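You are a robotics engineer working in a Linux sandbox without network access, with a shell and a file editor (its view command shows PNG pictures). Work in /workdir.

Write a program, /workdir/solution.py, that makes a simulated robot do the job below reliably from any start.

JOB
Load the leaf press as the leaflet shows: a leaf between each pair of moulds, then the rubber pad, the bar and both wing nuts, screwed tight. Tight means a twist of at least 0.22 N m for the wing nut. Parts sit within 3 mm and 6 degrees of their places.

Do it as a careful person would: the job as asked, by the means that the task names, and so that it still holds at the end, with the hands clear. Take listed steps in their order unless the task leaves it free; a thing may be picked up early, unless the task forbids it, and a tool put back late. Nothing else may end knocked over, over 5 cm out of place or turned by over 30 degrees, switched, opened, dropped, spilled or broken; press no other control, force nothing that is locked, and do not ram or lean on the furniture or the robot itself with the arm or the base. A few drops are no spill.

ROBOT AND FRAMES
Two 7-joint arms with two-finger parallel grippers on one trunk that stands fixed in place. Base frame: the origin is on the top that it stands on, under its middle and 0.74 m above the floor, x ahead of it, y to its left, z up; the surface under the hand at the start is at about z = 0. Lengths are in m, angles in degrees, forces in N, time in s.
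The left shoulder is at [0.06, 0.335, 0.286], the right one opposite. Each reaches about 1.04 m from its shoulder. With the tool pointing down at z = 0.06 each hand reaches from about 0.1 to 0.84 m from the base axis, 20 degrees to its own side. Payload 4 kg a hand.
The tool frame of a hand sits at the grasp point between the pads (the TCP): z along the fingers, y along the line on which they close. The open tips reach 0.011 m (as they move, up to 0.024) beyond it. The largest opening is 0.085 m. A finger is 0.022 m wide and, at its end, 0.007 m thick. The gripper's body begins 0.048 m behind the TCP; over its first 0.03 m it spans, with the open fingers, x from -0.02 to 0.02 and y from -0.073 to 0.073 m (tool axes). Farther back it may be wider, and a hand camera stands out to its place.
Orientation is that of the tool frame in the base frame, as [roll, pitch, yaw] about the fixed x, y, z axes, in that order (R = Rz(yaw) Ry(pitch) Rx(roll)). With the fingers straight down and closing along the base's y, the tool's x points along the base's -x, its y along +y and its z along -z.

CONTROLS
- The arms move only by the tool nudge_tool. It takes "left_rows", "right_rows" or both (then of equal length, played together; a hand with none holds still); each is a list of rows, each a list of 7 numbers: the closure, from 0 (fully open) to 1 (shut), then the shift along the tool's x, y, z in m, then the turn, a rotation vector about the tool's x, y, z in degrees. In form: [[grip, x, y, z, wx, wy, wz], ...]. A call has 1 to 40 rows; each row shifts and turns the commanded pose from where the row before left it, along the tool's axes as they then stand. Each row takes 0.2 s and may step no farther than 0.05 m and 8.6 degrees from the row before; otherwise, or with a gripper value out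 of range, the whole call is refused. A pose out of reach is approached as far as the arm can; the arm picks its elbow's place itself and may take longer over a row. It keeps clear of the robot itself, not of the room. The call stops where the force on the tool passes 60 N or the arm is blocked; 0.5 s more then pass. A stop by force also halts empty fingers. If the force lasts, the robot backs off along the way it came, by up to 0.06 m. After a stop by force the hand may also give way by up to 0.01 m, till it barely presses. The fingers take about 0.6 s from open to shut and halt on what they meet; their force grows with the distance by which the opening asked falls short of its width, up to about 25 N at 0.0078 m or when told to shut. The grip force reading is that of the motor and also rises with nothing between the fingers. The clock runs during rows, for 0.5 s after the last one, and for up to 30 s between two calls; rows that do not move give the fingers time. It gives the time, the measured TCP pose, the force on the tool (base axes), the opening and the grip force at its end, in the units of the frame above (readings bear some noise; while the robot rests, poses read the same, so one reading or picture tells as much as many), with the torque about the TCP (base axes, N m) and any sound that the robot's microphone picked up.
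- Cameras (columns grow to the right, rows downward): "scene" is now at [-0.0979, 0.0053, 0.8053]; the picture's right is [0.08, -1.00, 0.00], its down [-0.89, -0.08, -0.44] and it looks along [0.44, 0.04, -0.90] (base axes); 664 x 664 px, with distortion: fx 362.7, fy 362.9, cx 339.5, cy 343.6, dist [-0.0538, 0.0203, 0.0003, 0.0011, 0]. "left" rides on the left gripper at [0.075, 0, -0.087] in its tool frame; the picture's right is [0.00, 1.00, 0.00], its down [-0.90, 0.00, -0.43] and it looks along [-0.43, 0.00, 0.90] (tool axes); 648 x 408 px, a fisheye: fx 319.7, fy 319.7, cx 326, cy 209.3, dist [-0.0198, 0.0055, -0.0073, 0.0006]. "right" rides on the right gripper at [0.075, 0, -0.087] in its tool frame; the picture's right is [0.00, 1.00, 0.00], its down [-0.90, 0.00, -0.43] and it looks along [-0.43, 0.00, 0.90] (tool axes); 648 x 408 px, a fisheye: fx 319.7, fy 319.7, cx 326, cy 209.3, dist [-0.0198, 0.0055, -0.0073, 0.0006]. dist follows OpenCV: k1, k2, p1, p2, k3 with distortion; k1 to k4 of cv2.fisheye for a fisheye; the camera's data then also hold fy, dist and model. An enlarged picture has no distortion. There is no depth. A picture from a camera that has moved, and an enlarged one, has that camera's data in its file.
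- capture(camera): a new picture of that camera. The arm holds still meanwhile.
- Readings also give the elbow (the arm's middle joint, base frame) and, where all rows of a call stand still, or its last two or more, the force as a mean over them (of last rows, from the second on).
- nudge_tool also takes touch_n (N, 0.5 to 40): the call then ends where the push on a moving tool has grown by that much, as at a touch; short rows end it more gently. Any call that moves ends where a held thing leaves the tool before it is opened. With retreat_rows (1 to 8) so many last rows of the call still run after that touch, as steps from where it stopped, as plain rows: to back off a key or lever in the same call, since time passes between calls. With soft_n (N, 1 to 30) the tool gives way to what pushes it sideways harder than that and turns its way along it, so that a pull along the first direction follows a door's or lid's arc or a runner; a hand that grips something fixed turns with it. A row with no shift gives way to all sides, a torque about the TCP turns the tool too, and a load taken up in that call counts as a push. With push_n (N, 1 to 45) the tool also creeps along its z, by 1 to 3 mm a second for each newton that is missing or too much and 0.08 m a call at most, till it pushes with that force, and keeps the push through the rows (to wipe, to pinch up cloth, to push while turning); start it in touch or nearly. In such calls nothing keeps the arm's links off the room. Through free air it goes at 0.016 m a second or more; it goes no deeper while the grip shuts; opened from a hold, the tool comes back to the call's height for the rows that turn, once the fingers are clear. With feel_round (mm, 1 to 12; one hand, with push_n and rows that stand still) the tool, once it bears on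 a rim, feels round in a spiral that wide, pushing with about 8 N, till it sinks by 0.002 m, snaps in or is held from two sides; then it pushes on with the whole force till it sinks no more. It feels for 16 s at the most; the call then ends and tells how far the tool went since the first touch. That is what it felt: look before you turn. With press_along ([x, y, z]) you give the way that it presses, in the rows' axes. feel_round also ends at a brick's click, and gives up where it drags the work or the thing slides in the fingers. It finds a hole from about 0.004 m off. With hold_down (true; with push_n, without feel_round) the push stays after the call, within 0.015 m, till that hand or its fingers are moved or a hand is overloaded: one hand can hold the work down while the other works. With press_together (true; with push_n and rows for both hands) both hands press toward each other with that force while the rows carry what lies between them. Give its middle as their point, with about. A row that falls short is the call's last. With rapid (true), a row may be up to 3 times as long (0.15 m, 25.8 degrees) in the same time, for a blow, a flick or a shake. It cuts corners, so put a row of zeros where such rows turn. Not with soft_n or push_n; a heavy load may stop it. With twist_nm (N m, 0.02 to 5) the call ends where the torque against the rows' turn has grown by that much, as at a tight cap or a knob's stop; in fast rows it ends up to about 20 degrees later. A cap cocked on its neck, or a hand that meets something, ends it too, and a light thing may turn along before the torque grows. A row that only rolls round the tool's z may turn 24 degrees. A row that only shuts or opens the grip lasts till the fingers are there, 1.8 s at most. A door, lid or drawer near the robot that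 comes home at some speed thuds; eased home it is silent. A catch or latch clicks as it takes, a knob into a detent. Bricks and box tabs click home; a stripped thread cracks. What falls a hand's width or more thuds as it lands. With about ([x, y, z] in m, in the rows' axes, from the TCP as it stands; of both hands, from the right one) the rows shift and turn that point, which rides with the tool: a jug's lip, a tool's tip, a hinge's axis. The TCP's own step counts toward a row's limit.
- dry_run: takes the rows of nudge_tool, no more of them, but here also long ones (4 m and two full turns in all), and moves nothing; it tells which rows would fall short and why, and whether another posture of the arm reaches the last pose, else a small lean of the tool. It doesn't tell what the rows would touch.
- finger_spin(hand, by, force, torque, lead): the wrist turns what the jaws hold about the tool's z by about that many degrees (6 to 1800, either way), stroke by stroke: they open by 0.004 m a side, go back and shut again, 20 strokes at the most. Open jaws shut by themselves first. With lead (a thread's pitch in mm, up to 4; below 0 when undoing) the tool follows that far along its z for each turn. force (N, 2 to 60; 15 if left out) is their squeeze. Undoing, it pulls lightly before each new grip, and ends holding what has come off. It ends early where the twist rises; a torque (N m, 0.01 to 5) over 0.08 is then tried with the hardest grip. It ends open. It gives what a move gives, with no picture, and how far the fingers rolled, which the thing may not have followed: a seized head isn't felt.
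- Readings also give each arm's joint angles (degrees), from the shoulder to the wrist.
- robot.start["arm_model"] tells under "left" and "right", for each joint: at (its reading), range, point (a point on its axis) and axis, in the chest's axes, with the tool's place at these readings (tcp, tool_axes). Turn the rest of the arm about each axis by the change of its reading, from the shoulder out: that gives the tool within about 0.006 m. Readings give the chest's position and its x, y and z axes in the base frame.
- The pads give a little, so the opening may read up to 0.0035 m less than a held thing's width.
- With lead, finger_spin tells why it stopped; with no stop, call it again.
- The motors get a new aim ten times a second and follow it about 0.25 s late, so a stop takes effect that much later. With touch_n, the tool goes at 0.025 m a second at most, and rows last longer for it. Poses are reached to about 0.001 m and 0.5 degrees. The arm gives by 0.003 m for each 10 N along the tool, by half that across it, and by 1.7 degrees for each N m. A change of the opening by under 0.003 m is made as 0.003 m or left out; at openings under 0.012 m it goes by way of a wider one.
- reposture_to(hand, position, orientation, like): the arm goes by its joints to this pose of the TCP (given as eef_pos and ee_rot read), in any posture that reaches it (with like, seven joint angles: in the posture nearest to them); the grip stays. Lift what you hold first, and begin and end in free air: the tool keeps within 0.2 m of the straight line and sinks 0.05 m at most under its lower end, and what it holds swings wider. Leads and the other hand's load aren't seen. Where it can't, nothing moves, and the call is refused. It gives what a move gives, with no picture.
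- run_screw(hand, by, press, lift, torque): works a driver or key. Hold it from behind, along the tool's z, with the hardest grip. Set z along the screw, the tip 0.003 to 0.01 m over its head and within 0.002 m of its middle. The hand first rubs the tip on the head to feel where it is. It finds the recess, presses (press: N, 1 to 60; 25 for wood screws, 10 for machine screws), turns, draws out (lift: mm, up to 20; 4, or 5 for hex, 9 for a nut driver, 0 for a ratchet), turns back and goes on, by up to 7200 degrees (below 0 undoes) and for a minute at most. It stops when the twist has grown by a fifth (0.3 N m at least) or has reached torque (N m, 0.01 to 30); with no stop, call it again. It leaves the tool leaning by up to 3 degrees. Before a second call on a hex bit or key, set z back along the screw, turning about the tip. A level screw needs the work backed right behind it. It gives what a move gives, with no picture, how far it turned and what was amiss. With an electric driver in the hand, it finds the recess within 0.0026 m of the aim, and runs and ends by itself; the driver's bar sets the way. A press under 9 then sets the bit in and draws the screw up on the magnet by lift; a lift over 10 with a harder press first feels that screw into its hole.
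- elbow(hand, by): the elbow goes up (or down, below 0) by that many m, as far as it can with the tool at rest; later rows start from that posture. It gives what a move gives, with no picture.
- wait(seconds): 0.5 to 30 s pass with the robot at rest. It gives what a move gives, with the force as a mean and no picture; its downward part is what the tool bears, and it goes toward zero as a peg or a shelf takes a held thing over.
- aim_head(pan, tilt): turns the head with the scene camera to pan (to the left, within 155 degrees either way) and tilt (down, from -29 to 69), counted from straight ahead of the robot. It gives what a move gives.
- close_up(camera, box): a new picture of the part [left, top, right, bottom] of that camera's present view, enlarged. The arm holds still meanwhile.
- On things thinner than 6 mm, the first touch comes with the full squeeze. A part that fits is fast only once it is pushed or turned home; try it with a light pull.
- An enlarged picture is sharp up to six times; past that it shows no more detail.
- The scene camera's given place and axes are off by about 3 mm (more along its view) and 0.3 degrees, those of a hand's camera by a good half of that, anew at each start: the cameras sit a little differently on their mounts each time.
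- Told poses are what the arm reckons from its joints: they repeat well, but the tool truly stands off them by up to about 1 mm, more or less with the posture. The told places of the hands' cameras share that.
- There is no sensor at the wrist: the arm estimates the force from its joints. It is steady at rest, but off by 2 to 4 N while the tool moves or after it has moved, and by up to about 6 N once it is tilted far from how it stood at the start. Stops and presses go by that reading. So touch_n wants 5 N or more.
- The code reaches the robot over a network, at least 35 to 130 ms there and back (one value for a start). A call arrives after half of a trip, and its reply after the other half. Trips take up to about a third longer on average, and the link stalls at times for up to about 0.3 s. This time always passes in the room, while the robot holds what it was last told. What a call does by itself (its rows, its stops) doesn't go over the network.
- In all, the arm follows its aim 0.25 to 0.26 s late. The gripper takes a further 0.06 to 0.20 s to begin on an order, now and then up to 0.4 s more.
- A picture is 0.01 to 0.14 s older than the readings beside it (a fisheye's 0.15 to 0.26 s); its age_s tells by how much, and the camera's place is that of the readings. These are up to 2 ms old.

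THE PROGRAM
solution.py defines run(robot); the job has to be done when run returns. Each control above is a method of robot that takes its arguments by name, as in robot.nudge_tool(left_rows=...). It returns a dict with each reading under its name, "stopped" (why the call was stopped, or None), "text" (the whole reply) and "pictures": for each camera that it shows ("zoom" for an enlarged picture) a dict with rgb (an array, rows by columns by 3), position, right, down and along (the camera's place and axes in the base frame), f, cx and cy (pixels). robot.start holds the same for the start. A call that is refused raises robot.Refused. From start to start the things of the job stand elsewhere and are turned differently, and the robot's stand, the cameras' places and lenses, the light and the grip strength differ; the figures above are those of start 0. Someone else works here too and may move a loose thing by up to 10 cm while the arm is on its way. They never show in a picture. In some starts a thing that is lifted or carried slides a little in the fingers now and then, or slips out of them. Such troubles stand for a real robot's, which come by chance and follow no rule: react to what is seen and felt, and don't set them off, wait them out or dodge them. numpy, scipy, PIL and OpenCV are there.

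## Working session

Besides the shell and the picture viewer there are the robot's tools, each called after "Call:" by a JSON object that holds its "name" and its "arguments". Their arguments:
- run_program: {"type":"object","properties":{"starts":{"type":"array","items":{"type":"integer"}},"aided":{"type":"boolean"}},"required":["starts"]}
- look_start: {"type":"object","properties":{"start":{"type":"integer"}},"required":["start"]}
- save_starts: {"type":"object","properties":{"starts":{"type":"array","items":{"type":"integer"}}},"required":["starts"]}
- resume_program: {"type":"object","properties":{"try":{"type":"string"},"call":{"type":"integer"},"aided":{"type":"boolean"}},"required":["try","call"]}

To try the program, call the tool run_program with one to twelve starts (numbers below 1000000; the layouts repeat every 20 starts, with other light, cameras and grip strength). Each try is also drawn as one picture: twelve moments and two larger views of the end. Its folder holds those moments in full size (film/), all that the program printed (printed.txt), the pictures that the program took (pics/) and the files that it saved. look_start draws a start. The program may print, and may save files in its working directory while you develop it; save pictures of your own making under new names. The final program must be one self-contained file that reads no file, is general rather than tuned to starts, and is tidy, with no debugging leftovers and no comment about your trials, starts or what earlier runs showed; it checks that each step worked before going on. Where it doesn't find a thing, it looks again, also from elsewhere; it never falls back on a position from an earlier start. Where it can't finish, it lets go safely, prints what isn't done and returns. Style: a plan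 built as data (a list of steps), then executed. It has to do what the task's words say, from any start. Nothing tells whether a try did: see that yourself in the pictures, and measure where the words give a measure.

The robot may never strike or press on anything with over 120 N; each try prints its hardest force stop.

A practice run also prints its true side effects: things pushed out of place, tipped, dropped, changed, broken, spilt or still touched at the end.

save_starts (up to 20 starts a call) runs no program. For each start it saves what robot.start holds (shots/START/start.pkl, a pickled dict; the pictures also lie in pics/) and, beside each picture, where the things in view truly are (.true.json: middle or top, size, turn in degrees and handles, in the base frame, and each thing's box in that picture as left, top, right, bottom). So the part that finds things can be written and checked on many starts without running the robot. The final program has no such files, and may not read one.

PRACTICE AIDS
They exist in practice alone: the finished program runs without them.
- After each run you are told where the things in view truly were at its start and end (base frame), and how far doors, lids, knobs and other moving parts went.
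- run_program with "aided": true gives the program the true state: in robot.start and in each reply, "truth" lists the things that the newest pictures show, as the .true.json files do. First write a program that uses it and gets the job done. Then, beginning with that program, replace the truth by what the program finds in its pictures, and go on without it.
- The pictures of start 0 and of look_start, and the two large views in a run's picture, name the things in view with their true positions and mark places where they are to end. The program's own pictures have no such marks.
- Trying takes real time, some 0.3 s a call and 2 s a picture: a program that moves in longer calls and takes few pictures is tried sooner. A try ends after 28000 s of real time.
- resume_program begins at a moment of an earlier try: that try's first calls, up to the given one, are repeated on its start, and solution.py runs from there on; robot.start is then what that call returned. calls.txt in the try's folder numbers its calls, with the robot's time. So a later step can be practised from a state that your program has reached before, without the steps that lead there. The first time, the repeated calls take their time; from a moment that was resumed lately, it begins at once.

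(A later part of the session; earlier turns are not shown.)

```bash
cd /workdir && grep -v "in hand \[.\{,22\}t0\.\|sighted\|^ .. *[lur].*\['" runs/009_start10/log.txt | cut -c1-330 | sed 's/time_s.*//' | grep -v "^[a-z]\|^  " ; echo; grep -v "sighted\|\['" runs/009_start8/log.txt | cut -c1-330 | grep -v "^[a-z]\|^  [^ 0-9]\|^    " | head -40
```

```text
 14 press [337.9 24.1 0.0 | -0.0 t0.0] 0.7122663245945137
 21 bar ['[458.5 -16.5 0.0 | 98.6 t0.0]']
 21 seat_lower_mould 0.099
 21   left grip 80 lean 0 cost 1.4
 37   lowered False [ 0.73 -0.56 -0.11] [-1.0, -1.0, 8.0]
 42   placed [0.9 0.8 0.3 | 0.1 t0.2] 0.97
 42 seat_lower_mould -0.099
 42   left grip 80 lean 0 cost 1.8
 55   lowered True [ 0.4  -0.91  3.9 ] [0.6, 0.0, 0.6]
 56   felt stopped in row 2 (left hand): it sank and bears again, or is held from two sides; the commanded pose is now the measured one [-2.    0.69 -1.2 ] [2.2, -1.1, -0.6] 
 61   placed [-0.0 0.4 0.3 | -1.0 t0.1] 0.97
 61 seat_lower_mould 0.033
 61   left grip 44 lean 24 cost 4.0
 77   lowered True [ 0.53 -0.87  0.34] [1.3, -1.4, 2.2]
 82   placed [-0.5 1.1 0.1 | 0.2 t0.4] 0.94
 82 seat_lower_mould -0.033
 82   left grip 44 lean 34 cost 5.3
 99   lowered True [0.19 0.22 2.22] [-0.7, -0.7, 2.0]
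100   felt stopped in row 2 (left hand): it sank and bears again, or is held from two sides; the commanded pose is now the measured one [-1.91  1.82 -0.28] [0.9, -1.4, 2.9] 
105   placed [1.0 0.3 0.3 | 0.2 t0.4] 0.93
105 lay_leaf 0.099
105   left grip 27 lean 0 cost 3.1
120   mould [0.3 -0.6 0.0 | 0.2 t0.0] 0.95
123   lowered False [-0.23 -0.2   0.01] [1.5, 0.2, 1.5]
128   placed [-0.2 0.3 0.0 | -0.5 t0.0] 0.95
128 lay_leaf -0.099
128   left grip 27 lean 0 cost 2.7
141   in hand [0.8 -0.1 -0.5 | 0.2 t1.3] 0.98
141   mould [-0.6 0.0 0.0 | 0.1 t0.0] 0.94
148   lowered False [-0.03  0.1  -0.34] [0.7, -0.1, 0.6]
153   placed [0.8 0.4 0.0 | 0.4 t0.0] 0.97
153 lay_leaf 0.033
153   left grip 27 lean 0 cost 1.3
167   mould [-0.4 -0.3 0.0 | -0.0 t0.0] 0.93
170   lowered False [-0.21 -0.14  0.2 ] [0.6, 1.3, 0.7]
175   placed [0.5 -0.8 0.0 | 0.5 t0.0] 0.95
175 lay_leaf -0.033
175   left grip 27 lean 0 cost 1.3
189   in hand [0.6 -0.1 -0.3 | 0.1 t1.1] 0.99
189   mould [-0.1 -0.7 0.0 | 0.1 t0.0] 0.98
196   lowered False [-0.1   0.37  0.16] [2.5, -0.8, 0.5]
201   placed [-0.4 -0.5 0.0 | -0.1 t0.0] 0.95
201 cap_with_upper_mould 0.099
201   right grip 80 lean 0 cost 0.9
216   mould [-0.4 -0.4 0.0 | -0.1 t0.0] 0.93
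218   lowered True [-0.19  0.29  8.42] [-2.4, 0.4, -0.6]
219   felt stopped in row 2 (right hand): it sank and bears again, or is held from two sides; the commanded pose is now the measured one [-1.69 -2.81  0.22] [-1.5, 0.4, -1.0] 
224   placed [1.6 -0.8 0.9 | -0.1 t0.6] 0.97
224 cap_with_upper_mould -0.099
224   right grip 80 lean 12 cost 1.2
238   mould [-0.2 -0.4 0.0 | -0.2 t0.0] 0.89
240   lowered True [0.27 0.8  8.33] [-0.9, 0.2, -1.0]
241   felt stopped in row 2 (right hand): it sank and bears again, or is held from two sides; the commanded pose is now the measured one [-2.93 -1.    0.33] [-2.7, 0.9, -0.5] 
246   placed [-0.4 -0.0 0.6 | -0.3 t1.2] 0.99
246 cap_with_upper_mould 0.033
246   right grip 44 lean 12 cost 1.7
260   mould [-0.3 -0.4 0.0 | -0.4 t0.0] 0.97
266   lowered True [0.17 0.09 9.15] [-0.8, 1.2, -2.7]
267   felt stopped in row 2 (right hand): it sank and bears again, or is held from two sides; the commanded pose is now the measured one [ 1.77 -2.71  1.15] [0.5, 1.4, -1.7] 
272   placed [-1.1 -0.4 1.5 | 0.0 t0.6] 0.96
272 cap_with_upper_mould -0.033
272   right grip 44 lean 24 cost 2.4
284   mould [-0.6 -1.2 0.0 | -0.1 t0.0] 0.95
289   lowered True [-0.17  0.7   0.63] [-1.5, -0.3, -1.9]
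294   placed [-1.9 0.3 0.9 | 0.0 t0.5] 0.95
294 pad
294   left grip 40 lean 12 cost 1.8
316   in hand [-0.0 -0.4 -1.4 | -0.1 t2.4] [ 2.36 -0.64 -0.08] 0.80
316   anchor [-0.8 -1.3 -1.9 | -0.2 t0.0] 0.84
316   anchor [0.5 1.1 -1.1 | -0.3 t0.0] 0.65
318   lowered False [-0.73 -0.33 -2.22] [0.6, 1.1, -0.9]
320   slid True [-0.43 -0.13 18.58] [0.9, 1.0, 0.1]
323   lowered False [-0.13 -0.33 -0.82] [-3.6, 0.6, 3.0]
328   placed [0.5 1.5 1.1 | -0.2 t1.4] 0.89
330 bar
330   right grip 40 lean 0 cost 0.8
339 Traceback (most recent call last):
<run_path>.Trouble: the fingers met something on the way to the bar


 14 press [288.0 23.8 0.0 | 0.1 t0.0] 0.7797452221646071
 23 seat_lower_mould 0.099
 23   left grip 80 lean 12 cost 1.9
 37   in hand [0.0 -0.1 0.1 | -0.0 t0.2] 0.94
 42   lowered True [ 0.11 -0.17  3.39] [-2.9, 0.7, 0.6]
 43   felt stopped in row 2 (left hand): it sank and bears again, or is held from two sides; the commanded pose is now the measured one [ 0.71 -1.47 -1.61] [-0.6, 0.6, 0.7] time_s: 85.4
 48   placed [-0.3 -0.7 0.2 | 0.0 t0.2] 0.97
 48 seat_lower_mould -0.099
 48   left grip 44 lean 12 cost 3.8
 62   in hand [-0.3 -0.1 0.1 | 0.1 t0.3] 0.90
 68   lowered True [ 0.14 -0.16  3.74] [-0.7, 1.6, 1.1]
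 69   felt stopped in row 2 (left hand): it sank and bears again, or is held from two sides; the commanded pose is now the measured one [-3.16  1.24  0.44] [-1.9, -2.7, 1.3] time_s: 128.7
 74   placed [-0.7 0.1 -0.1 | 1.0 t0.1] 0.92
 74 seat_lower_mould 0.033
 74   left grip 44 lean 24 cost 3.6
 82 TROUBLE the lower mould is not in the fingers
 89   left grip 80 lean 12 cost 1.9
103   in hand [-0.0 -0.1 0.2 | -0.1 t0.4] 0.97
109   lowered True [ 0.84 -0.7   0.03] [-2.4, 0.5, 1.0]
114   placed [-0.9 1.3 0.2 | 0.1 t0.2] 0.97
114 seat_lower_mould -0.033
114   left grip 44 lean 34 cost 6.5
128   in hand [1.4 -0.2 -0.8 | -0.5 t1.0] 0.44
128 TROUBLE the lower mould has slid in the fingers
135 Traceback (most recent call last):
<run_path>.Trouble: the lower mould has slid in the fingers

During handling of the above exception, another exception occurred:

Traceback (most recent call last):
<run_path>.Trouble: no part of that kind is found where it can be gripped
```

```bash
cd /workdir && ls -la . dev dev/src runs && wc -l dev/src/*.py
```

```text
.:
total 92
drwxr-xr-x  8 agent agent  4096 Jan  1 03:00 .
drwxr-xr-x 22 root  root   4096 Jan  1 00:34 ..
drwxr-xr-x  2 agent agent  4096 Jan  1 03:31 __pycache__
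drwxr-xr-x  3 agent agent  4096 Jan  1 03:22 dev
drwxr-xr-x  2 agent agent  4096 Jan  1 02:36 pics
drwxr-xr-x 24 agent agent  4096 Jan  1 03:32 runs
drwxr-xr-x 22 agent agent  4096 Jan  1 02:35 shots
-rw-r--r--  1 agent agent 55319 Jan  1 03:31 solution.py
drwxr-xr-x  3 agent agent  4096 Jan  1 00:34 start0

dev:
total 80
drwxr-xr-x 3 agent agent 4096 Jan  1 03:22 .
drwxr-xr-x 8 agent agent 4096 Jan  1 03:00 ..
-rwxr-xr-x 1 agent agent  304 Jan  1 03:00 build.sh
-rw-r--r-- 1 agent agent 1842 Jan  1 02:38 cam0.py
-rw-r--r-- 1 agent agent 6011 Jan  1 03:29 dbg.py
-rw-r--r-- 1 agent agent  972 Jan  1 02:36 e1.py
-rw-r--r-- 1 agent agent  895 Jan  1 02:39 e2.py
-rw-r--r-- 1 agent agent 2015 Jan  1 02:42 e3.py
-rw-r--r-- 1 agent agent 1766 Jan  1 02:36 lib0.py
-rw-r--r-- 1 agent agent  807 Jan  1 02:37 mont.py
-rw-r--r-- 1 agent agent 6602 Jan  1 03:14 press.pkl
-rw-r--r-- 1 agent agent  949 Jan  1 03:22 rec.py
drwxr-xr-x 2 agent agent 4096 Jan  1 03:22 src
-rw-r--r-- 1 agent agent 1642 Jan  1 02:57 t_scene.py
-rw-r--r-- 1 agent agent 1518 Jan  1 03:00 x1.py
-rw-r--r-- 1 agent agent 3137 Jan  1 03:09 x2.py
-rw-r--r-- 1 agent agent  972 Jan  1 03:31 x3.py
-rw-r--r-- 1 agent agent 3328 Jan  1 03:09 xlib.py

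dev/src:
total 76
drwxr-xr-x 2 agent agent 4096 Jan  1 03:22 .
drwxr-xr-x 3 agent agent 4096 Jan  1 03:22 ..
-rw-r--r-- 1 agent agent 6041 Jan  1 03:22 a_geometry.py
-rw-r--r-- 1 agent agent 6981 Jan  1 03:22 b_parts.py
-rw-r--r-- 1 agent agent 9683 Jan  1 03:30 c_vision.py
-rw-r--r-- 1 agent agent 5180 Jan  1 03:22 d_find.py
-rw-r--r-- 1 agent agent 7744 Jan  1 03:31 e_arm.py
-rw-r--r-- 1 agent agent 5231 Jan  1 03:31 f_planner.py
-rw-r--r-- 1 agent agent 4891 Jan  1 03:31 g_bench.py
-rw-r--r-- 1 agent agent 7633 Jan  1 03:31 h_steps.py

runs:
total 96
drwxr-xr-x 24 agent agent 4096 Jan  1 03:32 .
drwxr-xr-x  8 agent agent 4096 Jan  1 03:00 ..
drwxr-xr-x  4 agent agent 4096 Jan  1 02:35 002_start0
drwxr-xr-x  4 agent agent 4096 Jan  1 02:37 003_start0
drwxr-xr-x  4 agent agent 4096 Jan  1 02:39 004_start0
drwxr-xr-x  4 agent agent 4096 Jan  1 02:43 005_start0
drwxr-xr-x  4 agent agent 4096 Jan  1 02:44 005_start1
drwxr-xr-x  4 agent agent 4096 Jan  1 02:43 005_start10
drwxr-xr-x  4 agent agent 4096 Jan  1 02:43 005_start15
drwxr-xr-x  4 agent agent 4096 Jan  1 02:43 005_start17
drwxr-xr-x  4 agent agent 4096 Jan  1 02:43 005_start18
drwxr-xr-x  4 agent agent 4096 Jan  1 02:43 005_start19
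drwxr-xr-x  4 agent agent 4096 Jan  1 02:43 005_start2
drwxr-xr-x  4 agent agent 4096 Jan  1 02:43 005_start3
drwxr-xr-x  4 agent agent 4096 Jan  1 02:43 005_start5
drwxr-xr-x  4 agent agent 4096 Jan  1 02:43 005_start7
drwxr-xr-x  4 agent agent 4096 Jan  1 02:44 005_start9
drwxr-xr-x  4 agent agent 4096 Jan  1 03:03 006_start10
drwxr-xr-x  4 agent agent 4096 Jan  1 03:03 006_start15
drwxr-xr-x  4 agent agent 4096 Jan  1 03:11 007_start10
drwxr-xr-x  4 agent agent 4096 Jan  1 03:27 008_start10
drwxr-xr-x  4 agent agent 4096 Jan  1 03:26 008_start8
drwxr-xr-x  4 agent agent 4096 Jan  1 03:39 009_start10
drwxr-xr-x  4 agent agent 4096 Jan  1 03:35 009_start8
  161 dev/src/a_geometry.py
  156 dev/src/b_parts.py
  190 dev/src/c_vision.py
  107 dev/src/d_find.py
  173 dev/src/e_arm.py
  124 dev/src/f_planner.py
  105 dev/src/g_bench.py
  172 dev/src/h_steps.py
 1188 total
```

```bash
cd /workdir && cat dev/src/a_geometry.py dev/src/b_parts.py
```

```text
"""Load the leaf press: lower moulds, leaves, upper moulds, pad, bar and wing nuts.

Parts are found by fitting their edges to pictures. Grips are chosen against a model of
the bench and of the arms, and each step is checked by eye or by touch.
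Lengths are in metres unless multiplied by MM; angles are in degrees.
"""
import itertools
from dataclasses import dataclass
from functools import lru_cache

import cv2
import numpy as np
from scipy.spatial.transform import Rotation

MM = 0.001


class Trouble(Exception):
    """A step did not go as it should."""


# ---------------------------------------------------------------- geometry

def pose(x=0.0, y=0.0, z=0.0, yaw=0.0, pitch=0.0, roll=0.0):
    out = np.eye(4)
    out[:3, :3] = Rotation.from_euler("xyz", [roll, pitch, yaw], degrees=True).as_matrix()
    out[:3, 3] = x, y, z
    return out


def moved(frame, points):
    return np.asarray(points) @ frame[:3, :3].T + frame[:3, 3]


def inverse(frame):
    return np.linalg.inv(frame)


def raised(frame, height):
    return pose(z=height) @ frame


def yaw_of(frame):
    return np.degrees(np.arctan2(frame[1, 0], frame[0, 0]))


def levelled(frame):
    return pose(*frame[:3, 3], yaw=yaw_of(frame))


def tilt_of(frame):
    return np.degrees(np.arccos(np.clip(frame[2, 2], -1, 1)))


def turn_between(a, b):
    """Rotation vector from frame a to frame b, in the axes of a."""
    return Rotation.from_matrix(a[:3, :3].T @ b[:3, :3]).as_rotvec(degrees=True)


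def gap_between(a, b):
    return np.linalg.norm(a[:2, 3] - b[:2, 3])


def wrapped(angle, period=360.0):
    return (angle + period / 2) % period - period / 2


def unit(vectors):
    return vectors / np.maximum(np.linalg.norm(vectors, axis=-1, keepdims=True), 1e-12)


def rectangle(length, width, x=0.0, y=0.0):
    return np.array([[-1, -1], [1, -1], [1, 1], [-1, 1]]) * [length / 2, width / 2] + [x, y]


def circle(radius, x=0.0, y=0.0, corners=32):
    angle = np.arange(corners) * 2 * np.pi / corners
    return radius * np.stack([np.cos(angle), np.sin(angle)], 1) + [x, y]


def lens(length, width, corners=16):
    """Outline of a leaf, pointed at both ends."""
    u = np.linspace(-1, 1, corners + 1)[:-1]
    side = np.stack([u * length / 2, -width / 2 * (1 - np.abs(u) ** 2.06)], 1)
    return np.vstack([side, -side])


class Prism:
    """A convex solid: an anticlockwise outline (mm) between two heights (mm)."""

    def __init__(self, outline, low, high, frame=None):
        frame = np.eye(4) if frame is None else frame
        count = len(outline)
        foot = moved(frame, np.c_[outline, np.full(count, low)] * MM)
        top = moved(frame, np.c_[outline, np.full(count, high)] * MM)
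        up = np.tile(frame[:3, 2], (count, 1))
        sides = unit(np.cross(np.roll(top, -1, 0) - top, up))
        self.normals = np.vstack([sides, up[:1], -up[:1]])
        self.offsets = np.sum(self.normals * np.vstack([top, top[:1], foot[:1]]), 1)
        self.starts = np.vstack([top, foot, foot])
        self.ends = np.vstack([np.roll(top, -1, 0), np.roll(foot, -1, 0), top])
        self.faces = np.stack([np.vstack([sides] * 3),
                               np.vstack([up, -up, np.roll(sides, 1, 0)])], 1)

    def hides(self, points, eye):
        """Which points cannot be seen from the eye for this solid."""
        outside = points @ self.normals.T - self.offsets + 0.1 * MM
        rate = (eye - points) @ self.normals.T
        crossing = -outside / np.where(np.abs(rate) < 1e-12, 1e-12, rate)
        enters = np.where(rate < 0, crossing, 0.0).max(1)
        leaves = np.where(rate >= 0, crossing, 1.0).min(1)
        return enters < leaves

    def distance(self, points):
        return (points @ self.normals.T - self.offsets).max(-1)


class Shape:
    """What a thing looks like: the edges of its solids and the curves on its faces.

    A mark is (outline in mm, height in mm, weight). Edges lower than `floor` (mm) are
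    left out, because shadows blur them.
    """

    def __init__(self, solids=(), marks=(), spacing=1.5, floor=-np.inf, edge_weight=1.0):
        self.solids = list(solids)
        lines = [(a, b, faces, edge_weight) for solid in self.solids
                 for a, b, faces in zip(solid.starts, solid.ends, solid.faces)]
        for outline, height, weight in marks:
            ring = np.c_[outline, np.full(len(outline), height)] * MM
            lines += [(a, b, np.array([[0, 0, 1.0], [0, 0, -1.0]]), weight)
                      for a, b in zip(ring, np.roll(ring, -1, 0))]
        points, tangents, faces, weights = [], [], [], []
        for a, b, face_pair, weight in lines:
            length = np.linalg.norm(b - a) / (spacing * MM)
            count = max(1, round(length))
            for share in (np.arange(count) + 0.5) / count:
                points.append(a + share * (b - a))
                tangents.append(unit(b - a))
                faces.append(face_pair)
                weights.append(weight * length / count)
        keep = (np.array(points)[:, 2] > floor * MM) & (np.array(weights) > 0)
        self.points, self.tangents, self.faces, self.weights = (
            np.array(v)[keep] for v in (points, tangents, faces, weights))
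        bend = np.sum(self.faces[:, 0] * self.faces[:, 1], 1)
        self.crease, self.drawn = bend < 0.5, bend < -0.99

    def outline(self, frame, eye, hidden_by=()):
        """Visible edge points, tangents and weights, in the thing's own axes."""
        own_eye = moved(inverse(frame), eye)
        facing = np.einsum("nkj,nj->nk", self.faces, own_eye - self.points) > 0
        seen = np.where(self.crease, facing.any(1), facing[:, 0] != facing[:, 1])
        seen = np.where(self.drawn, facing[:, 0], seen)
        for solid in self.solids:
            seen &= self.drawn | ~solid.hides(self.points, own_eye)
        for place, solid in hidden_by:
            back = inverse(place)
            seen &= ~solid.hides(moved(back @ frame, self.points), moved(back, eye))
        return self.points[seen], self.tangents[seen], self.weights[seen]


# ---------------------------------------------------------------- the things on the bench
# A part's origin is the middle of its underside, with x along its length.
# The press's x points away from the robot and its y along the row of seats.

SEAT_Y = (99 * MM, -99 * MM, 33 * MM, -33 * MM)
STUD_Y = (148 * MM, -148 * MM)
PLATE_TOP, STUD_TOP = 16 * MM, 86 * MM
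TABLE = (-0.33, 0.40, -0.62, 0.62)


def block(length, width, high, low=0.0, x=0.0, y=0.0):
    return Prism(rectangle(length, width, x, y), low, high)


def post(radius, high, low=0.0, x=0.0, y=0.0, corners=24):
    return Prism(circle(radius, x, y, corners), low, high)


def holes(radius, spread, height, weight):
    return [(circle(radius, end * spread), height, weight) for end in (1, -1)]


@dataclass(eq=False)
class Kind:
    """A sort of part. `face` serves to find it and `shape` to measure it from close by.

    `tint` bounds its brightness, red over green and green over blue, each as the
    logarithm of the ratio to the table's.
    """
    name: str
    count: int
    size: tuple
    face: Shape
    shape: Shape
    tint: tuple
    solids: list = None
    rest: float = 0.0

    def __post_init__(self):
        self.solids = self.solids or [block(*self.size)]
        self.length, self.width, self.height = np.array(self.size) * MM


def strip(name, length, height, tint):
    marks = holes(5, 148, height, 3)
    return Kind(name, 1, (length, 40, height),
                Shape(marks=[(rectangle(length, 40), height, 1)] + holes(5, 148, height, 1), spacing=3),
                Shape([block(length, 40, height)], marks, floor=height - 1), tint)


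def wing(side):
    outline = np.array([[6.5, 1.9], [18.5, 9.1], [19.2, 10.8], [20.6, 19.6], [20.1, 21.6],
                        [17.8, 23], [13.2, 23], [11.7, 21.9], [6.5, 9.8]])
    return Prism(outline, -2, 2, pose(yaw=90 - 90 * side, roll=90))


LOWER_MARKS = [(rectangle(52.5, 30.6), 14, 0.5), (lens(49.7, 27), 12.5, 2)]
LOWER_PINS = [post(2.5, 22, 14, x=end * 33.5) for end in (1, -1)]
LOWER = Kind("lower mould", 4, (80, 44, 14),
             Shape(marks=[(rectangle(80, 44), 14, 1), (lens(49.7, 27), 13, 2)], spacing=2),
             Shape([block(80, 43.9, 14)], LOWER_MARKS, spacing=1, floor=12),
             ((-1.3, 0.4), (-0.15, 0.12), (-0.25, 0.12)), [block(80, 44, 14), *LOWER_PINS])
UPPER = Kind("upper mould", 4, (80, 44, 12),
             Shape(marks=[(rectangle(80, 44), 12, 1), *holes(3.3, 33.5, 12, 1)], spacing=2),
             Shape([block(80, 43.6, 12)], holes(3.3, 33.5, 12, 4), spacing=1, floor=11),
             ((-1.4, 0.6), (-0.1, 0.6), (0.25, 2.0)))
LEAF = Kind("leaf", 4, (50, 27, 1), Shape(marks=[(lens(50, 27), 1, 1)], spacing=2),
            Shape([Prism(lens(50, 27), 0, 1)], spacing=1),
            ((-2.2, -0.2), (-1.2, -0.2), (0.3, 2.0)), [Prism(lens(50, 27, 6), 0, 1)], rest=18 * MM)
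PAD = strip("rubber pad", 326, 9, ((-1.6, 0.0), (0.55, 2.0), (-0.3, 0.6)))
BAR = strip("bar", 330, 16, ((-2.2, -0.35), (-0.9, -0.12), (-0.25, 0.3)))
RACK = Kind("rack", 1, (220, 60, 6), Shape(marks=[(rectangle(220, 60), 6, 1)], spacing=3), None,
            ((-1.4, 0.1), (0.1, 0.6), (0.15, 1.0)),
            [block(220, 60, 6)] + [block(12, 36, 18, x=x) for x in (-84, -28, 28, 84)])
NUT_SOLIDS = [post(9.45, 11, corners=32), wing(1), wing(-1)]
NUT = Kind("wing nut", 2, (41, 19, 23), None,
           Shape(NUT_SOLIDS, [(circle(4.3), 11, 2)], spacing=1), None, NUT_SOLIDS)
NUT_ON_SIDE = pose(y=11.5 * MM, z=9.45 * MM, roll=90)

RIBS = [rib for y in np.array(SEAT_Y) / MM for side in (1, -1)
        for rib in (block(59.6, 2.1, 19.8, 16, y=y + side * 24.2),
                    block(3.5, 31.2, 19.8, 16, x=side * 42.9, y=y))]
STUDS = [post(4, 84.5, 16, y=y / MM) for y in STUD_Y]
PLATE = block(99.2, 329.3, 16)
PRESS_SOLIDS = [PLATE, block(22, 372, 10), *RIBS, *STUDS]
PRESS_FACE = Shape(marks=[(rectangle(100, 330), 16, 1)], spacing=3)
PRESS_SHAPE = Shape([PLATE, *RIBS, *STUDS], floor=15)

LEAFLET_LEAN = pose(pitch=-60)
LEAFLET_PRINT = [rectangle(18, 170, 283, 114)] + [
    rectangle(32, 112, x, y) for x in (44, 128, 218) for y in (-135, 0, 135)]
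LEAFLET_SOLID = Prism(np.array([[0, 0], [155, 0], [155, 257], [148, 257]]), -210, 210, pose(roll=90))
ROOM_SOLIDS = [block(3000, 3000, 0, -100), block(100, 3000, 2000, x=TABLE[1] / MM + 50),
               block(3000, 100, 2000, y=TABLE[3] / MM + 50), block(140, 200, 80, x=325, y=470)]
ROBOT_SOLIDS = [post(55, 900, corners=12)] + [post(52, 340, x=60, y=y, corners=12) for y in (330, -330)]


@dataclass(eq=False)
class Part:
    kind: Kind
    frame: np.ndarray

    @property
    def solids(self):
        return [(self.frame, solid) for solid in self.kind.solids]


# ---------------------------------------------------------------- the hand

MOUNT = pose(0.075, 0, -0.087, pitch=-25.47) @ pose(yaw=90)
DOWN = pose(pitch=180)
WIDEST = 0.0853


def finger_pads():
    """The open finger pads in the tool's axes; they calibrate the hand's camera."""
    angle = np.radians(np.linspace(0, 90, 6))
    arc = np.c_[6.1 + 4.87 * np.cos(angle), 5.3 + 4.87 * np.sin(angle)]
    outline = np.vstack([[[-10.97, -27], [10.97, -27]], arc, arc[::-1] * [-1, 1]])
    layers = [(42.6, 44.16), (44.16, 49.23), (-44.16, -42.6), (-49.23, -44.16)]
    return Shape([Prism(outline, *layer, pose(x=-0.2 * MM, roll=90)) for layer in layers], spacing=1, floor=-23)


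PADS = finger_pads()


def tip_reach(opening):
    """How far the finger tips reach beyond the TCP; they swing on links as they shut."""
    return np.sqrt(0.0575 ** 2 - (0.037 - (WIDEST - opening) / 2) ** 2) - 0.0328


def hand_solids(opening):
    """What of the hand stands in its own camera's way."""
    inner, tip = opening / 2 / MM - 0.7, tip_reach(opening) / MM + 1
    solids = [block(44, 150, -47, -80)]
    for side in (1, -1):
        solids += [block(24, 15, tip, tip - 40, y=side * (inner + 7.5)),
                   block(34, 40, tip - 36, -60, y=side * (inner + 17))]
    return solids


@lru_cache(maxsize=64)
def hand_balls(opening):
    """The hand as balls (x, y, z, radius) in the tool's axes."""
    inner, tip = opening / 2 / MM, tip_reach(opening) / MM
    corners = np.array([(inner, tip, 9), (inner + 7, tip, 9), (inner + 13, tip - 6, 8),
                        (inner + 13, tip - 27, 8), (inner + 14, tip - 36, 13.5),
                        (inner + 31, tip - 45, 13.5), (62 + inner / 6, -76, 13.5)])
    profile = [(inner, tip - 4, 11), (inner + 7, tip - 4, 11), (inner + 7, tip - 12, 11)]
    for a, b in zip(corners, corners[1:]):
        profile += list(np.linspace(a, b, int(abs(b[0] - a[0]) / 4 + abs(b[1] - a[1]) / 12) + 2))
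    balls = [(x * half, side * y, z, 0) for y, z, half in profile
             for side in (1, -1) for x in np.linspace(-1, 1, 5)]
    balls += [(0, y, -67, 20) for y in (-20, 0, 20)] + [(0, 0, z, 46) for z in range(-110, -320, -40)]
    balls += [(78, 0, -100, 24), (55, 0, -108, 20)] + [(56, y, -165, 28) for y in (-28, 0, 28)]
    return np.array(balls) * MM
```

```bash
cd /workdir && cat dev/src/c_vision.py dev/src/d_find.py
```

```text
# ---------------------------------------------------------------- pictures

class View:
    """A picture with its camera, standing at `frame` or else where the robot says."""

    def __init__(self, picture, frame=None, hidden_by=()):
        self.picture, self.frame, self.hidden_by = picture, frame, list(hidden_by)
        self.rgb = np.asarray(picture["rgb"], np.float32)
        if frame is None:
            u, _, v = np.linalg.svd(np.array([picture[k] for k in ("right", "down", "along")]).T)
            self.frame = pose(*picture["position"])
            self.frame[:3, :3] = u @ v
        self.eye = self.frame[:3, 3]
        self.smooth = cv2.GaussianBlur(self.rgb, (0, 0), 0.8)

    def project(self, points):
        return project(self.picture, moved(inverse(self.frame), points))

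    def shows(self, pixels, margin=3):
        height, width = self.rgb.shape[:2]
        return np.all((pixels >= margin) & (pixels < [width - margin, height - margin]), -1)

    def at(self, pixels):
        pixels = pixels.astype(np.float32)
        return cv2.remap(self.smooth, pixels[..., 0], pixels[..., 1], cv2.INTER_CUBIC,
                         borderMode=cv2.BORDER_REPLICATE)

    def visible(self, points):
        seen = self.shows(self.project(points))
        for place, solid in self.hidden_by:
            back = inverse(place)
            seen &= ~solid.hides(moved(back, points), moved(back, self.eye))
        return seen

    def greens(self):
        """This view with green as its only contrast, which tells a leaf from its imprint."""
        red, green, blue = np.log(self.rgb + 8).transpose(2, 0, 1)
        rgb = np.dstack([100 + 80 * (2 * green - red - blue)] * 3)
        return View({**self.picture, "rgb": rgb}, self.frame, self.hidden_by)

    def colour(self, points):
        return np.median(self.at(self.project(points)[None])[0], 0)


def project(lens_data, points):
    """Pixels of points given in a camera's axes."""
    flat = points[..., :2] / np.maximum(points[..., 2:], 1e-3)
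    k = lens_data.get("dist")
    if k is not None and lens_data.get("model") == "fisheye":
        angle = np.arctan2(np.linalg.norm(points[..., :2], axis=-1, keepdims=True), points[..., 2:])
        angle = np.minimum(angle, 1.4)
        flat = unit(points[..., :2]) * angle * np.polyval([*k[::-1], 1], angle ** 2)
    elif k is not None:
        x, y = flat[..., 0], flat[..., 1]
        r2 = x * x + y * y
        gain = np.polyval([k[4], k[1], k[0], 1], np.minimum(r2, 3.0))
        flat = np.stack([x * gain + 2 * k[2] * x * y + k[3] * (r2 + 2 * x * x),
                         y * gain + 2 * k[3] * x * y + k[2] * (r2 + 2 * y * y)], -1)
    focal = [lens_data["f"], lens_data.get("fy", lens_data["f"])]
    return flat * focal + [lens_data["cx"], lens_data["cy"]]


class Chart:
    """A view redrawn square to the xy plane of a frame, true for things in that plane."""

    def __init__(self, view, frame, half, step):
        self.view, self.frame, self.step = view, frame, step
        counts = np.round(np.broadcast_to(half, 2) / step).astype(int)
        grid = np.mgrid[-counts[0]:counts[0] + 1, -counts[1]:counts[1] + 1].transpose(1, 2, 0)
        self.grid = np.dstack([grid * step, np.zeros(grid.shape[:2])])
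        self.points = moved(frame, self.grid)
        self.rgb = np.maximum(view.at(view.project(self.points)), 0)
        seen = view.visible(self.points.reshape(-1, 3)).reshape(grid.shape[:2])
        self.seen = cv2.erode(seen.astype(np.uint8), np.ones((5, 5))) > 0
        level = np.median(self.rgb[self.seen]) if self.seen.any() else 100.0
        tone = cv2.GaussianBlur(np.log(self.rgb + 0.3 * level + 1), (0, 0), 0.8)
        dx, dy = cv2.Sobel(tone, -1, 0, 1), cv2.Sobel(tone, -1, 1, 0)
        edges = np.dstack([(dx * dx - dy * dy).sum(2), 2 * (dx * dy).sum(2)])
        size = np.linalg.norm(edges, axis=2)
        grain = np.median(size[self.seen]) if self.seen.any() else 1.0
        self.edges = (edges * (self.seen / (size + 12 * grain + 1e-4))[..., None]).astype(np.float32)

    def match(self, shape, attitudes, count=1, apart=0.02):
        """Best places (score, frame) for a shape, tried in these attitudes to the chart."""
        best = np.full(self.seen.shape, -1.0, np.float32)
        which = np.zeros(self.seen.shape, int)
        eye = moved(inverse(self.frame), self.view.eye)

        def on_chart(points):
            return (eye + (points - eye) * eye[2] / (eye[2] - points[:, 2:]))[:, :2]

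        for index, attitude in enumerate(attitudes):
            points, tangents, weights = shape.outline(attitude, eye)
            spots = on_chart(moved(attitude, points))
            along = on_chart(moved(attitude, points + tangents * MM)) - spots
            weights = weights * np.linalg.norm(along, axis=1)
            angle = 2 * np.arctan2(along[:, 1], along[:, 0])
            cells = np.round(spots / self.step).astype(int)
            reach = np.abs(cells).max(0)
            kernel = np.zeros((*(2 * reach + 1), 2), np.float32)
            np.add.at(kernel, tuple((cells + reach).T),
                      -np.c_[np.cos(angle), np.sin(angle)] * (weights / weights.sum())[:, None])
            score = sum(cv2.filter2D(self.edges[..., k], -1, kernel[..., k],
                                     borderType=cv2.BORDER_CONSTANT) for k in (0, 1))
            which[score > best] = index
            best = np.maximum(best, score)
        found = []
        for _ in range(count):
            cell = np.unravel_index(best.argmax(), best.shape)
            found.append((float(best[cell]), self.frame @ pose(*self.grid[cell]) @ attitudes[which[cell]]))
            cv2.circle(best, (int(cell[1]), int(cell[0])), int(apart / self.step), -1.0, -1)
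        return found


def edge_offsets(view, points, tangents, reach):
    """How far the picture's edges lie off these edge points, across them, in pixels."""
    pixels = view.project(points)
    along = view.project(points + tangents * 0.1 * MM) - pixels
    scale = view.picture["f"] / np.linalg.norm(points - view.eye, axis=1).mean()
    foreshortening = np.linalg.norm(along, axis=1) / (0.1 * MM * scale)
    along = unit(along)
    across = along[:, ::-1] * [1, -1]
    reach = max(reach * scale, 1.5)
    steps = np.arange(-np.ceil(reach) - 2, np.ceil(reach) + 2.25, 0.5)
    lines = pixels[:, None] + steps[None, :, None] * across[:, None]
    profile = sum(view.at(lines + k * along[:, None]) for k in (-2, -1, 0, 1, 2)) / 5
    slope = np.linalg.norm(profile[:, 2:] - profile[:, :-2], axis=2)
    steps = steps[1:-1]
    peaks = np.zeros_like(slope)
    middle = slope[:, 1:-1]
    peaks[:, 1:-1] = middle * (middle >= slope[:, :-2]) * (middle > slope[:, 2:])
    pick = (peaks * np.exp(-(steps / reach) ** 2)).argmax(1).clip(1, len(steps) - 2)
    rows = np.arange(len(pick))
    before, peak, after = (slope[rows, pick + k] for k in (-1, 0, 1))
    offsets = steps[pick] + 0.25 * ((after - before) / np.maximum(2 * peak - before - after, 1e-6)).clip(-1, 1)
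    clarity = peaks[rows, pick] ** 2 / (peaks[rows, pick] ** 2 + (0.02 * profile.mean((1, 2)) + 1.5) ** 2)
    return pixels, across, offsets, clarity, np.minimum(foreshortening, 1) * view.shows(pixels), scale


FLAT, LEVEL, FREE = (0, 1, 5), (0, 1, 2, 5), (0, 1, 2, 3, 4, 5)


def nudged(frame, change):
    """The frame shifted and turned (radians) about its origin, along the base axes."""
    out = frame.copy()
    out[:3, :3] = Rotation.from_rotvec(change[3:]).as_matrix() @ frame[:3, :3]
    out[:3, 3] += change[:3]
    return out


def fit(shape, frame, views, freedom=LEVEL, reach=2 * MM, stiffness=0.02):
    """Move a shape until its edges lie on the pictures' edges.

    Returns the frame and the share of its visible edges that the pictures bear out.
    """
    prior = stiffness * np.array([1e6, 1e6, 1e6, 1e3, 1e3, 1e3])[list(freedom)]
    total, support = np.zeros(len(freedom)), 0.0
    for width in np.geomspace(reach, 0.35 * MM, 8):
        rows, errors, weights, agree, whole = [], [], [], 0.0, 1e-9
        for view in views:
            points, tangents, weight = shape.outline(frame, view.eye, view.hidden_by)
            if len(points) < 8:
                continue
            pixels, across, offsets, clarity, shown, scale = edge_offsets(
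                view, moved(frame, points), tangents @ frame[:3, :3].T, width)
            shifts = [view.project(moved(nudged(frame, 1e-5 * np.eye(6)[k]), points)) - pixels
                      for k in freedom]
            rows.append(np.einsum("knj,nj->nk", shifts, across) / 1e-5)
            errors.append(offsets)
            spread = max(0.5 * width * scale, 0.7)
            weights.append(weight * shown * clarity / (1 + (offsets / spread) ** 2))
            agree += np.sum(weight * shown * clarity * (np.abs(offsets) < max(0.4 * MM * scale, 1.2)))
            whole += np.sum(weight * shown)
        if whole < 5:
            return frame, 0.0
        rows, errors, weights = np.vstack(rows), np.hstack(errors), np.hstack(weights)
        step = np.linalg.solve(rows.T @ (rows * weights[:, None]) + np.diag(prior),
                               rows.T @ (weights * errors) - prior * total)
        total += step
        frame, support = nudged(frame, np.eye(6)[:, freedom] @ step), agree / whole
    return frame, support




def best_fit(shape, frame, views, freedom=LEVEL, spread=1.5 * MM):
    """The best of several fits from starts round a frame; parallel edges mislead a single one."""
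    shifts = [(0, 0), *circle(spread, corners=6)]
    fits = [fit(shape, pose(*shift) @ frame, views, freedom, spread * (1 if any(shift) else 2)) for shift in shifts]
    return max(fits, key=lambda hit: hit[1])
# ---------------------------------------------------------------- finding things

def tint_of(view, points, table):
    red, green, blue = np.log((view.colour(points) + 4) / (table + 4))
    return green, red - green, green - blue


def has_tint(kind, frame, view, table):
    spots = rectangle(kind.length * 0.55, kind.width * (0.3 if kind is LEAF else 0.75))
    spots = np.vstack([spots, spots * [0.4, 1]])
    tint = tint_of(view, moved(frame, np.c_[spots, np.full(8, kind.height)]), table)
    return all(low <= value <= high for value, (low, high) in zip(tint, kind.tint))


def table_colour(chart):
    colours = chart.rgb[chart.seen]
    order = np.argsort(colours.sum(1))
    return np.median(colours[order[len(order) // 2:len(order) * 9 // 10]], 0)


def find_parts(kind, view, zone, half, rest=None, least=0.45):
    """The parts of a kind that a view shows lying in a zone, as (score, frame)."""
    rest = kind.rest if rest is None else rest
    step = 2 * MM if kind.length < 0.1 else 3 * MM
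    chart = Chart(view, raised(zone, rest + kind.height), half, step)
    if not chart.seen.any():
        return []
    table = table_colour(chart)
    yaws = np.arange(0, 180, min(10.0, np.degrees(4 * step / kind.length)))
    attitudes = [pose(z=-kind.height, yaw=yaw) for yaw in yaws]
    hits = [(score, frame) for score, frame in chart.match(kind.face, attitudes, 3 * kind.count + 9, kind.width / 2)
            if score > least and has_tint(kind, frame, view, table)]
    return [(score, fit(kind.face, frame, [view], FLAT, reach=1.5 * step)[0])
            for score, frame in distinct(kind, hits)]


def distinct(kind, hits):
    """The best of these (score, frame) that do not overlap."""
    kept = []
    for score, frame in sorted(hits, key=lambda hit: -hit[0]):
        if all(gap_between(frame, other) > kind.width * 0.9 for _, other in kept):
            kept.append((score, frame))
    return kept[:kind.count]


def find_press(view):
    chart = Chart(view, pose(0.35, 0, PLATE_TOP), (0.3, 0.45), 3 * MM)
    attitudes = [pose(z=-PLATE_TOP, yaw=yaw) for yaw in np.arange(-30, 30, 1.5)]
    inside = np.c_[np.vstack([rectangle(0.07, 0.26), rectangle(0.02, 0.2)]), np.full(8, PLATE_TOP)]
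    for score, frame in chart.match(PRESS_FACE, attitudes, 5):
        if score > 0.5 and tint_of(view, moved(frame, inside), table_colour(chart))[0] < -0.35:
            return fit(PRESS_FACE, frame, [view], FLAT, reach=4 * MM)[0]
    return None


def find_leaflet(view, press):
    """The frame of the middle of the leaflet's foot, found by its print, or None."""
    step = 3
    chart = Chart(view, press @ pose(x=0.21) @ LEAFLET_LEAN @ pose(x=0.15), (0.27, 0.5), step * MM)
    tone = np.log(chart.rgb.mean(2) + 10)
    ink = np.clip(cv2.dilate(cv2.GaussianBlur(tone, (0, 0), 1.5), np.ones((15, 15))) - tone, 0, 0.7)
    pattern = np.zeros((300 // step, 420 // step), np.float32)
    for patch in LEAFLET_PRINT:
        cv2.fillPoly(pattern, [np.round((patch[:, ::-1] + [210, 0]) / step).astype(np.int32)], 1.0)
    scores = cv2.matchTemplate(ink, cv2.GaussianBlur(pattern, (0, 0), 2), cv2.TM_CCOEFF_NORMED)
    row, column = np.unravel_index(scores.argmax(), scores.shape)
    if scores.max() < 0.4:
        return None
    sight = chart.points[row, column + 210 // step] - view.eye
    return pose(*(view.eye - sight * view.eye[2] / sight[2]), yaw=yaw_of(press))


def specks(view, zone, half, known, count=6):
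    """Places of small, lone things on the table that no known solid accounts for."""
    chart = Chart(view, raised(zone, 0.01), half, 1.5 * MM)
    points = chart.points[::2, ::2]
    covered = np.zeros(points.shape[:2], bool)
    for frame, solid in known:
        back = inverse(frame)
        on_table = view.eye + (points - view.eye) * view.eye[2] / (view.eye[2] - 0.01)
        covered |= solid.hides(moved(back, on_table.reshape(-1, 3)), moved(back, view.eye)).reshape(covered.shape)
    covered = cv2.dilate(covered.astype(np.uint8), np.ones((7, 7))) > 0
    energy = cv2.blur(np.linalg.norm(chart.edges, axis=2) ** 2, (2, 2))[::2, ::2] * ~covered
    radius = np.hypot(*np.mgrid[-14:15, -14:15]) * 3
    core, ring = radius < 16, (radius > 28) & (radius < 40)
    score = cv2.filter2D(energy, -1, core / core.sum() - 2 * ring / ring.sum())
    places = []
    while len(places) < count and score.max() > 0.05:
        cell = np.unravel_index(score.argmax(), score.shape)
        places.append(points[cell])
        cv2.circle(score, (int(cell[1]), int(cell[0])), 10, 0.0, -1)
    return places


def find_nut(view, place, rest=0.0):
    """The frame of a wing nut near a place, standing or on its side, and the fit's worth."""
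    chart = Chart(view, pose(place[0], place[1], rest + 0.011), 0.045, 0.6 * MM)
    upright = [pose(z=-0.011, yaw=yaw) for yaw in range(0, 180, 8)]
    lying = [pose(z=-0.011, yaw=yaw) @ NUT_ON_SIDE @ pose(yaw=rock)
             for yaw in range(0, 360, 9) for rock in (0, 18, -18)]
    fits = []
    for attitudes in (upright, lying):
        frame = chart.match(NUT.shape, attitudes)[0][1]
        fits.append(fit(NUT.shape, frame, [view], FLAT, reach=1.5 * MM))
    return max(fits, key=lambda hit: hit[1])
```

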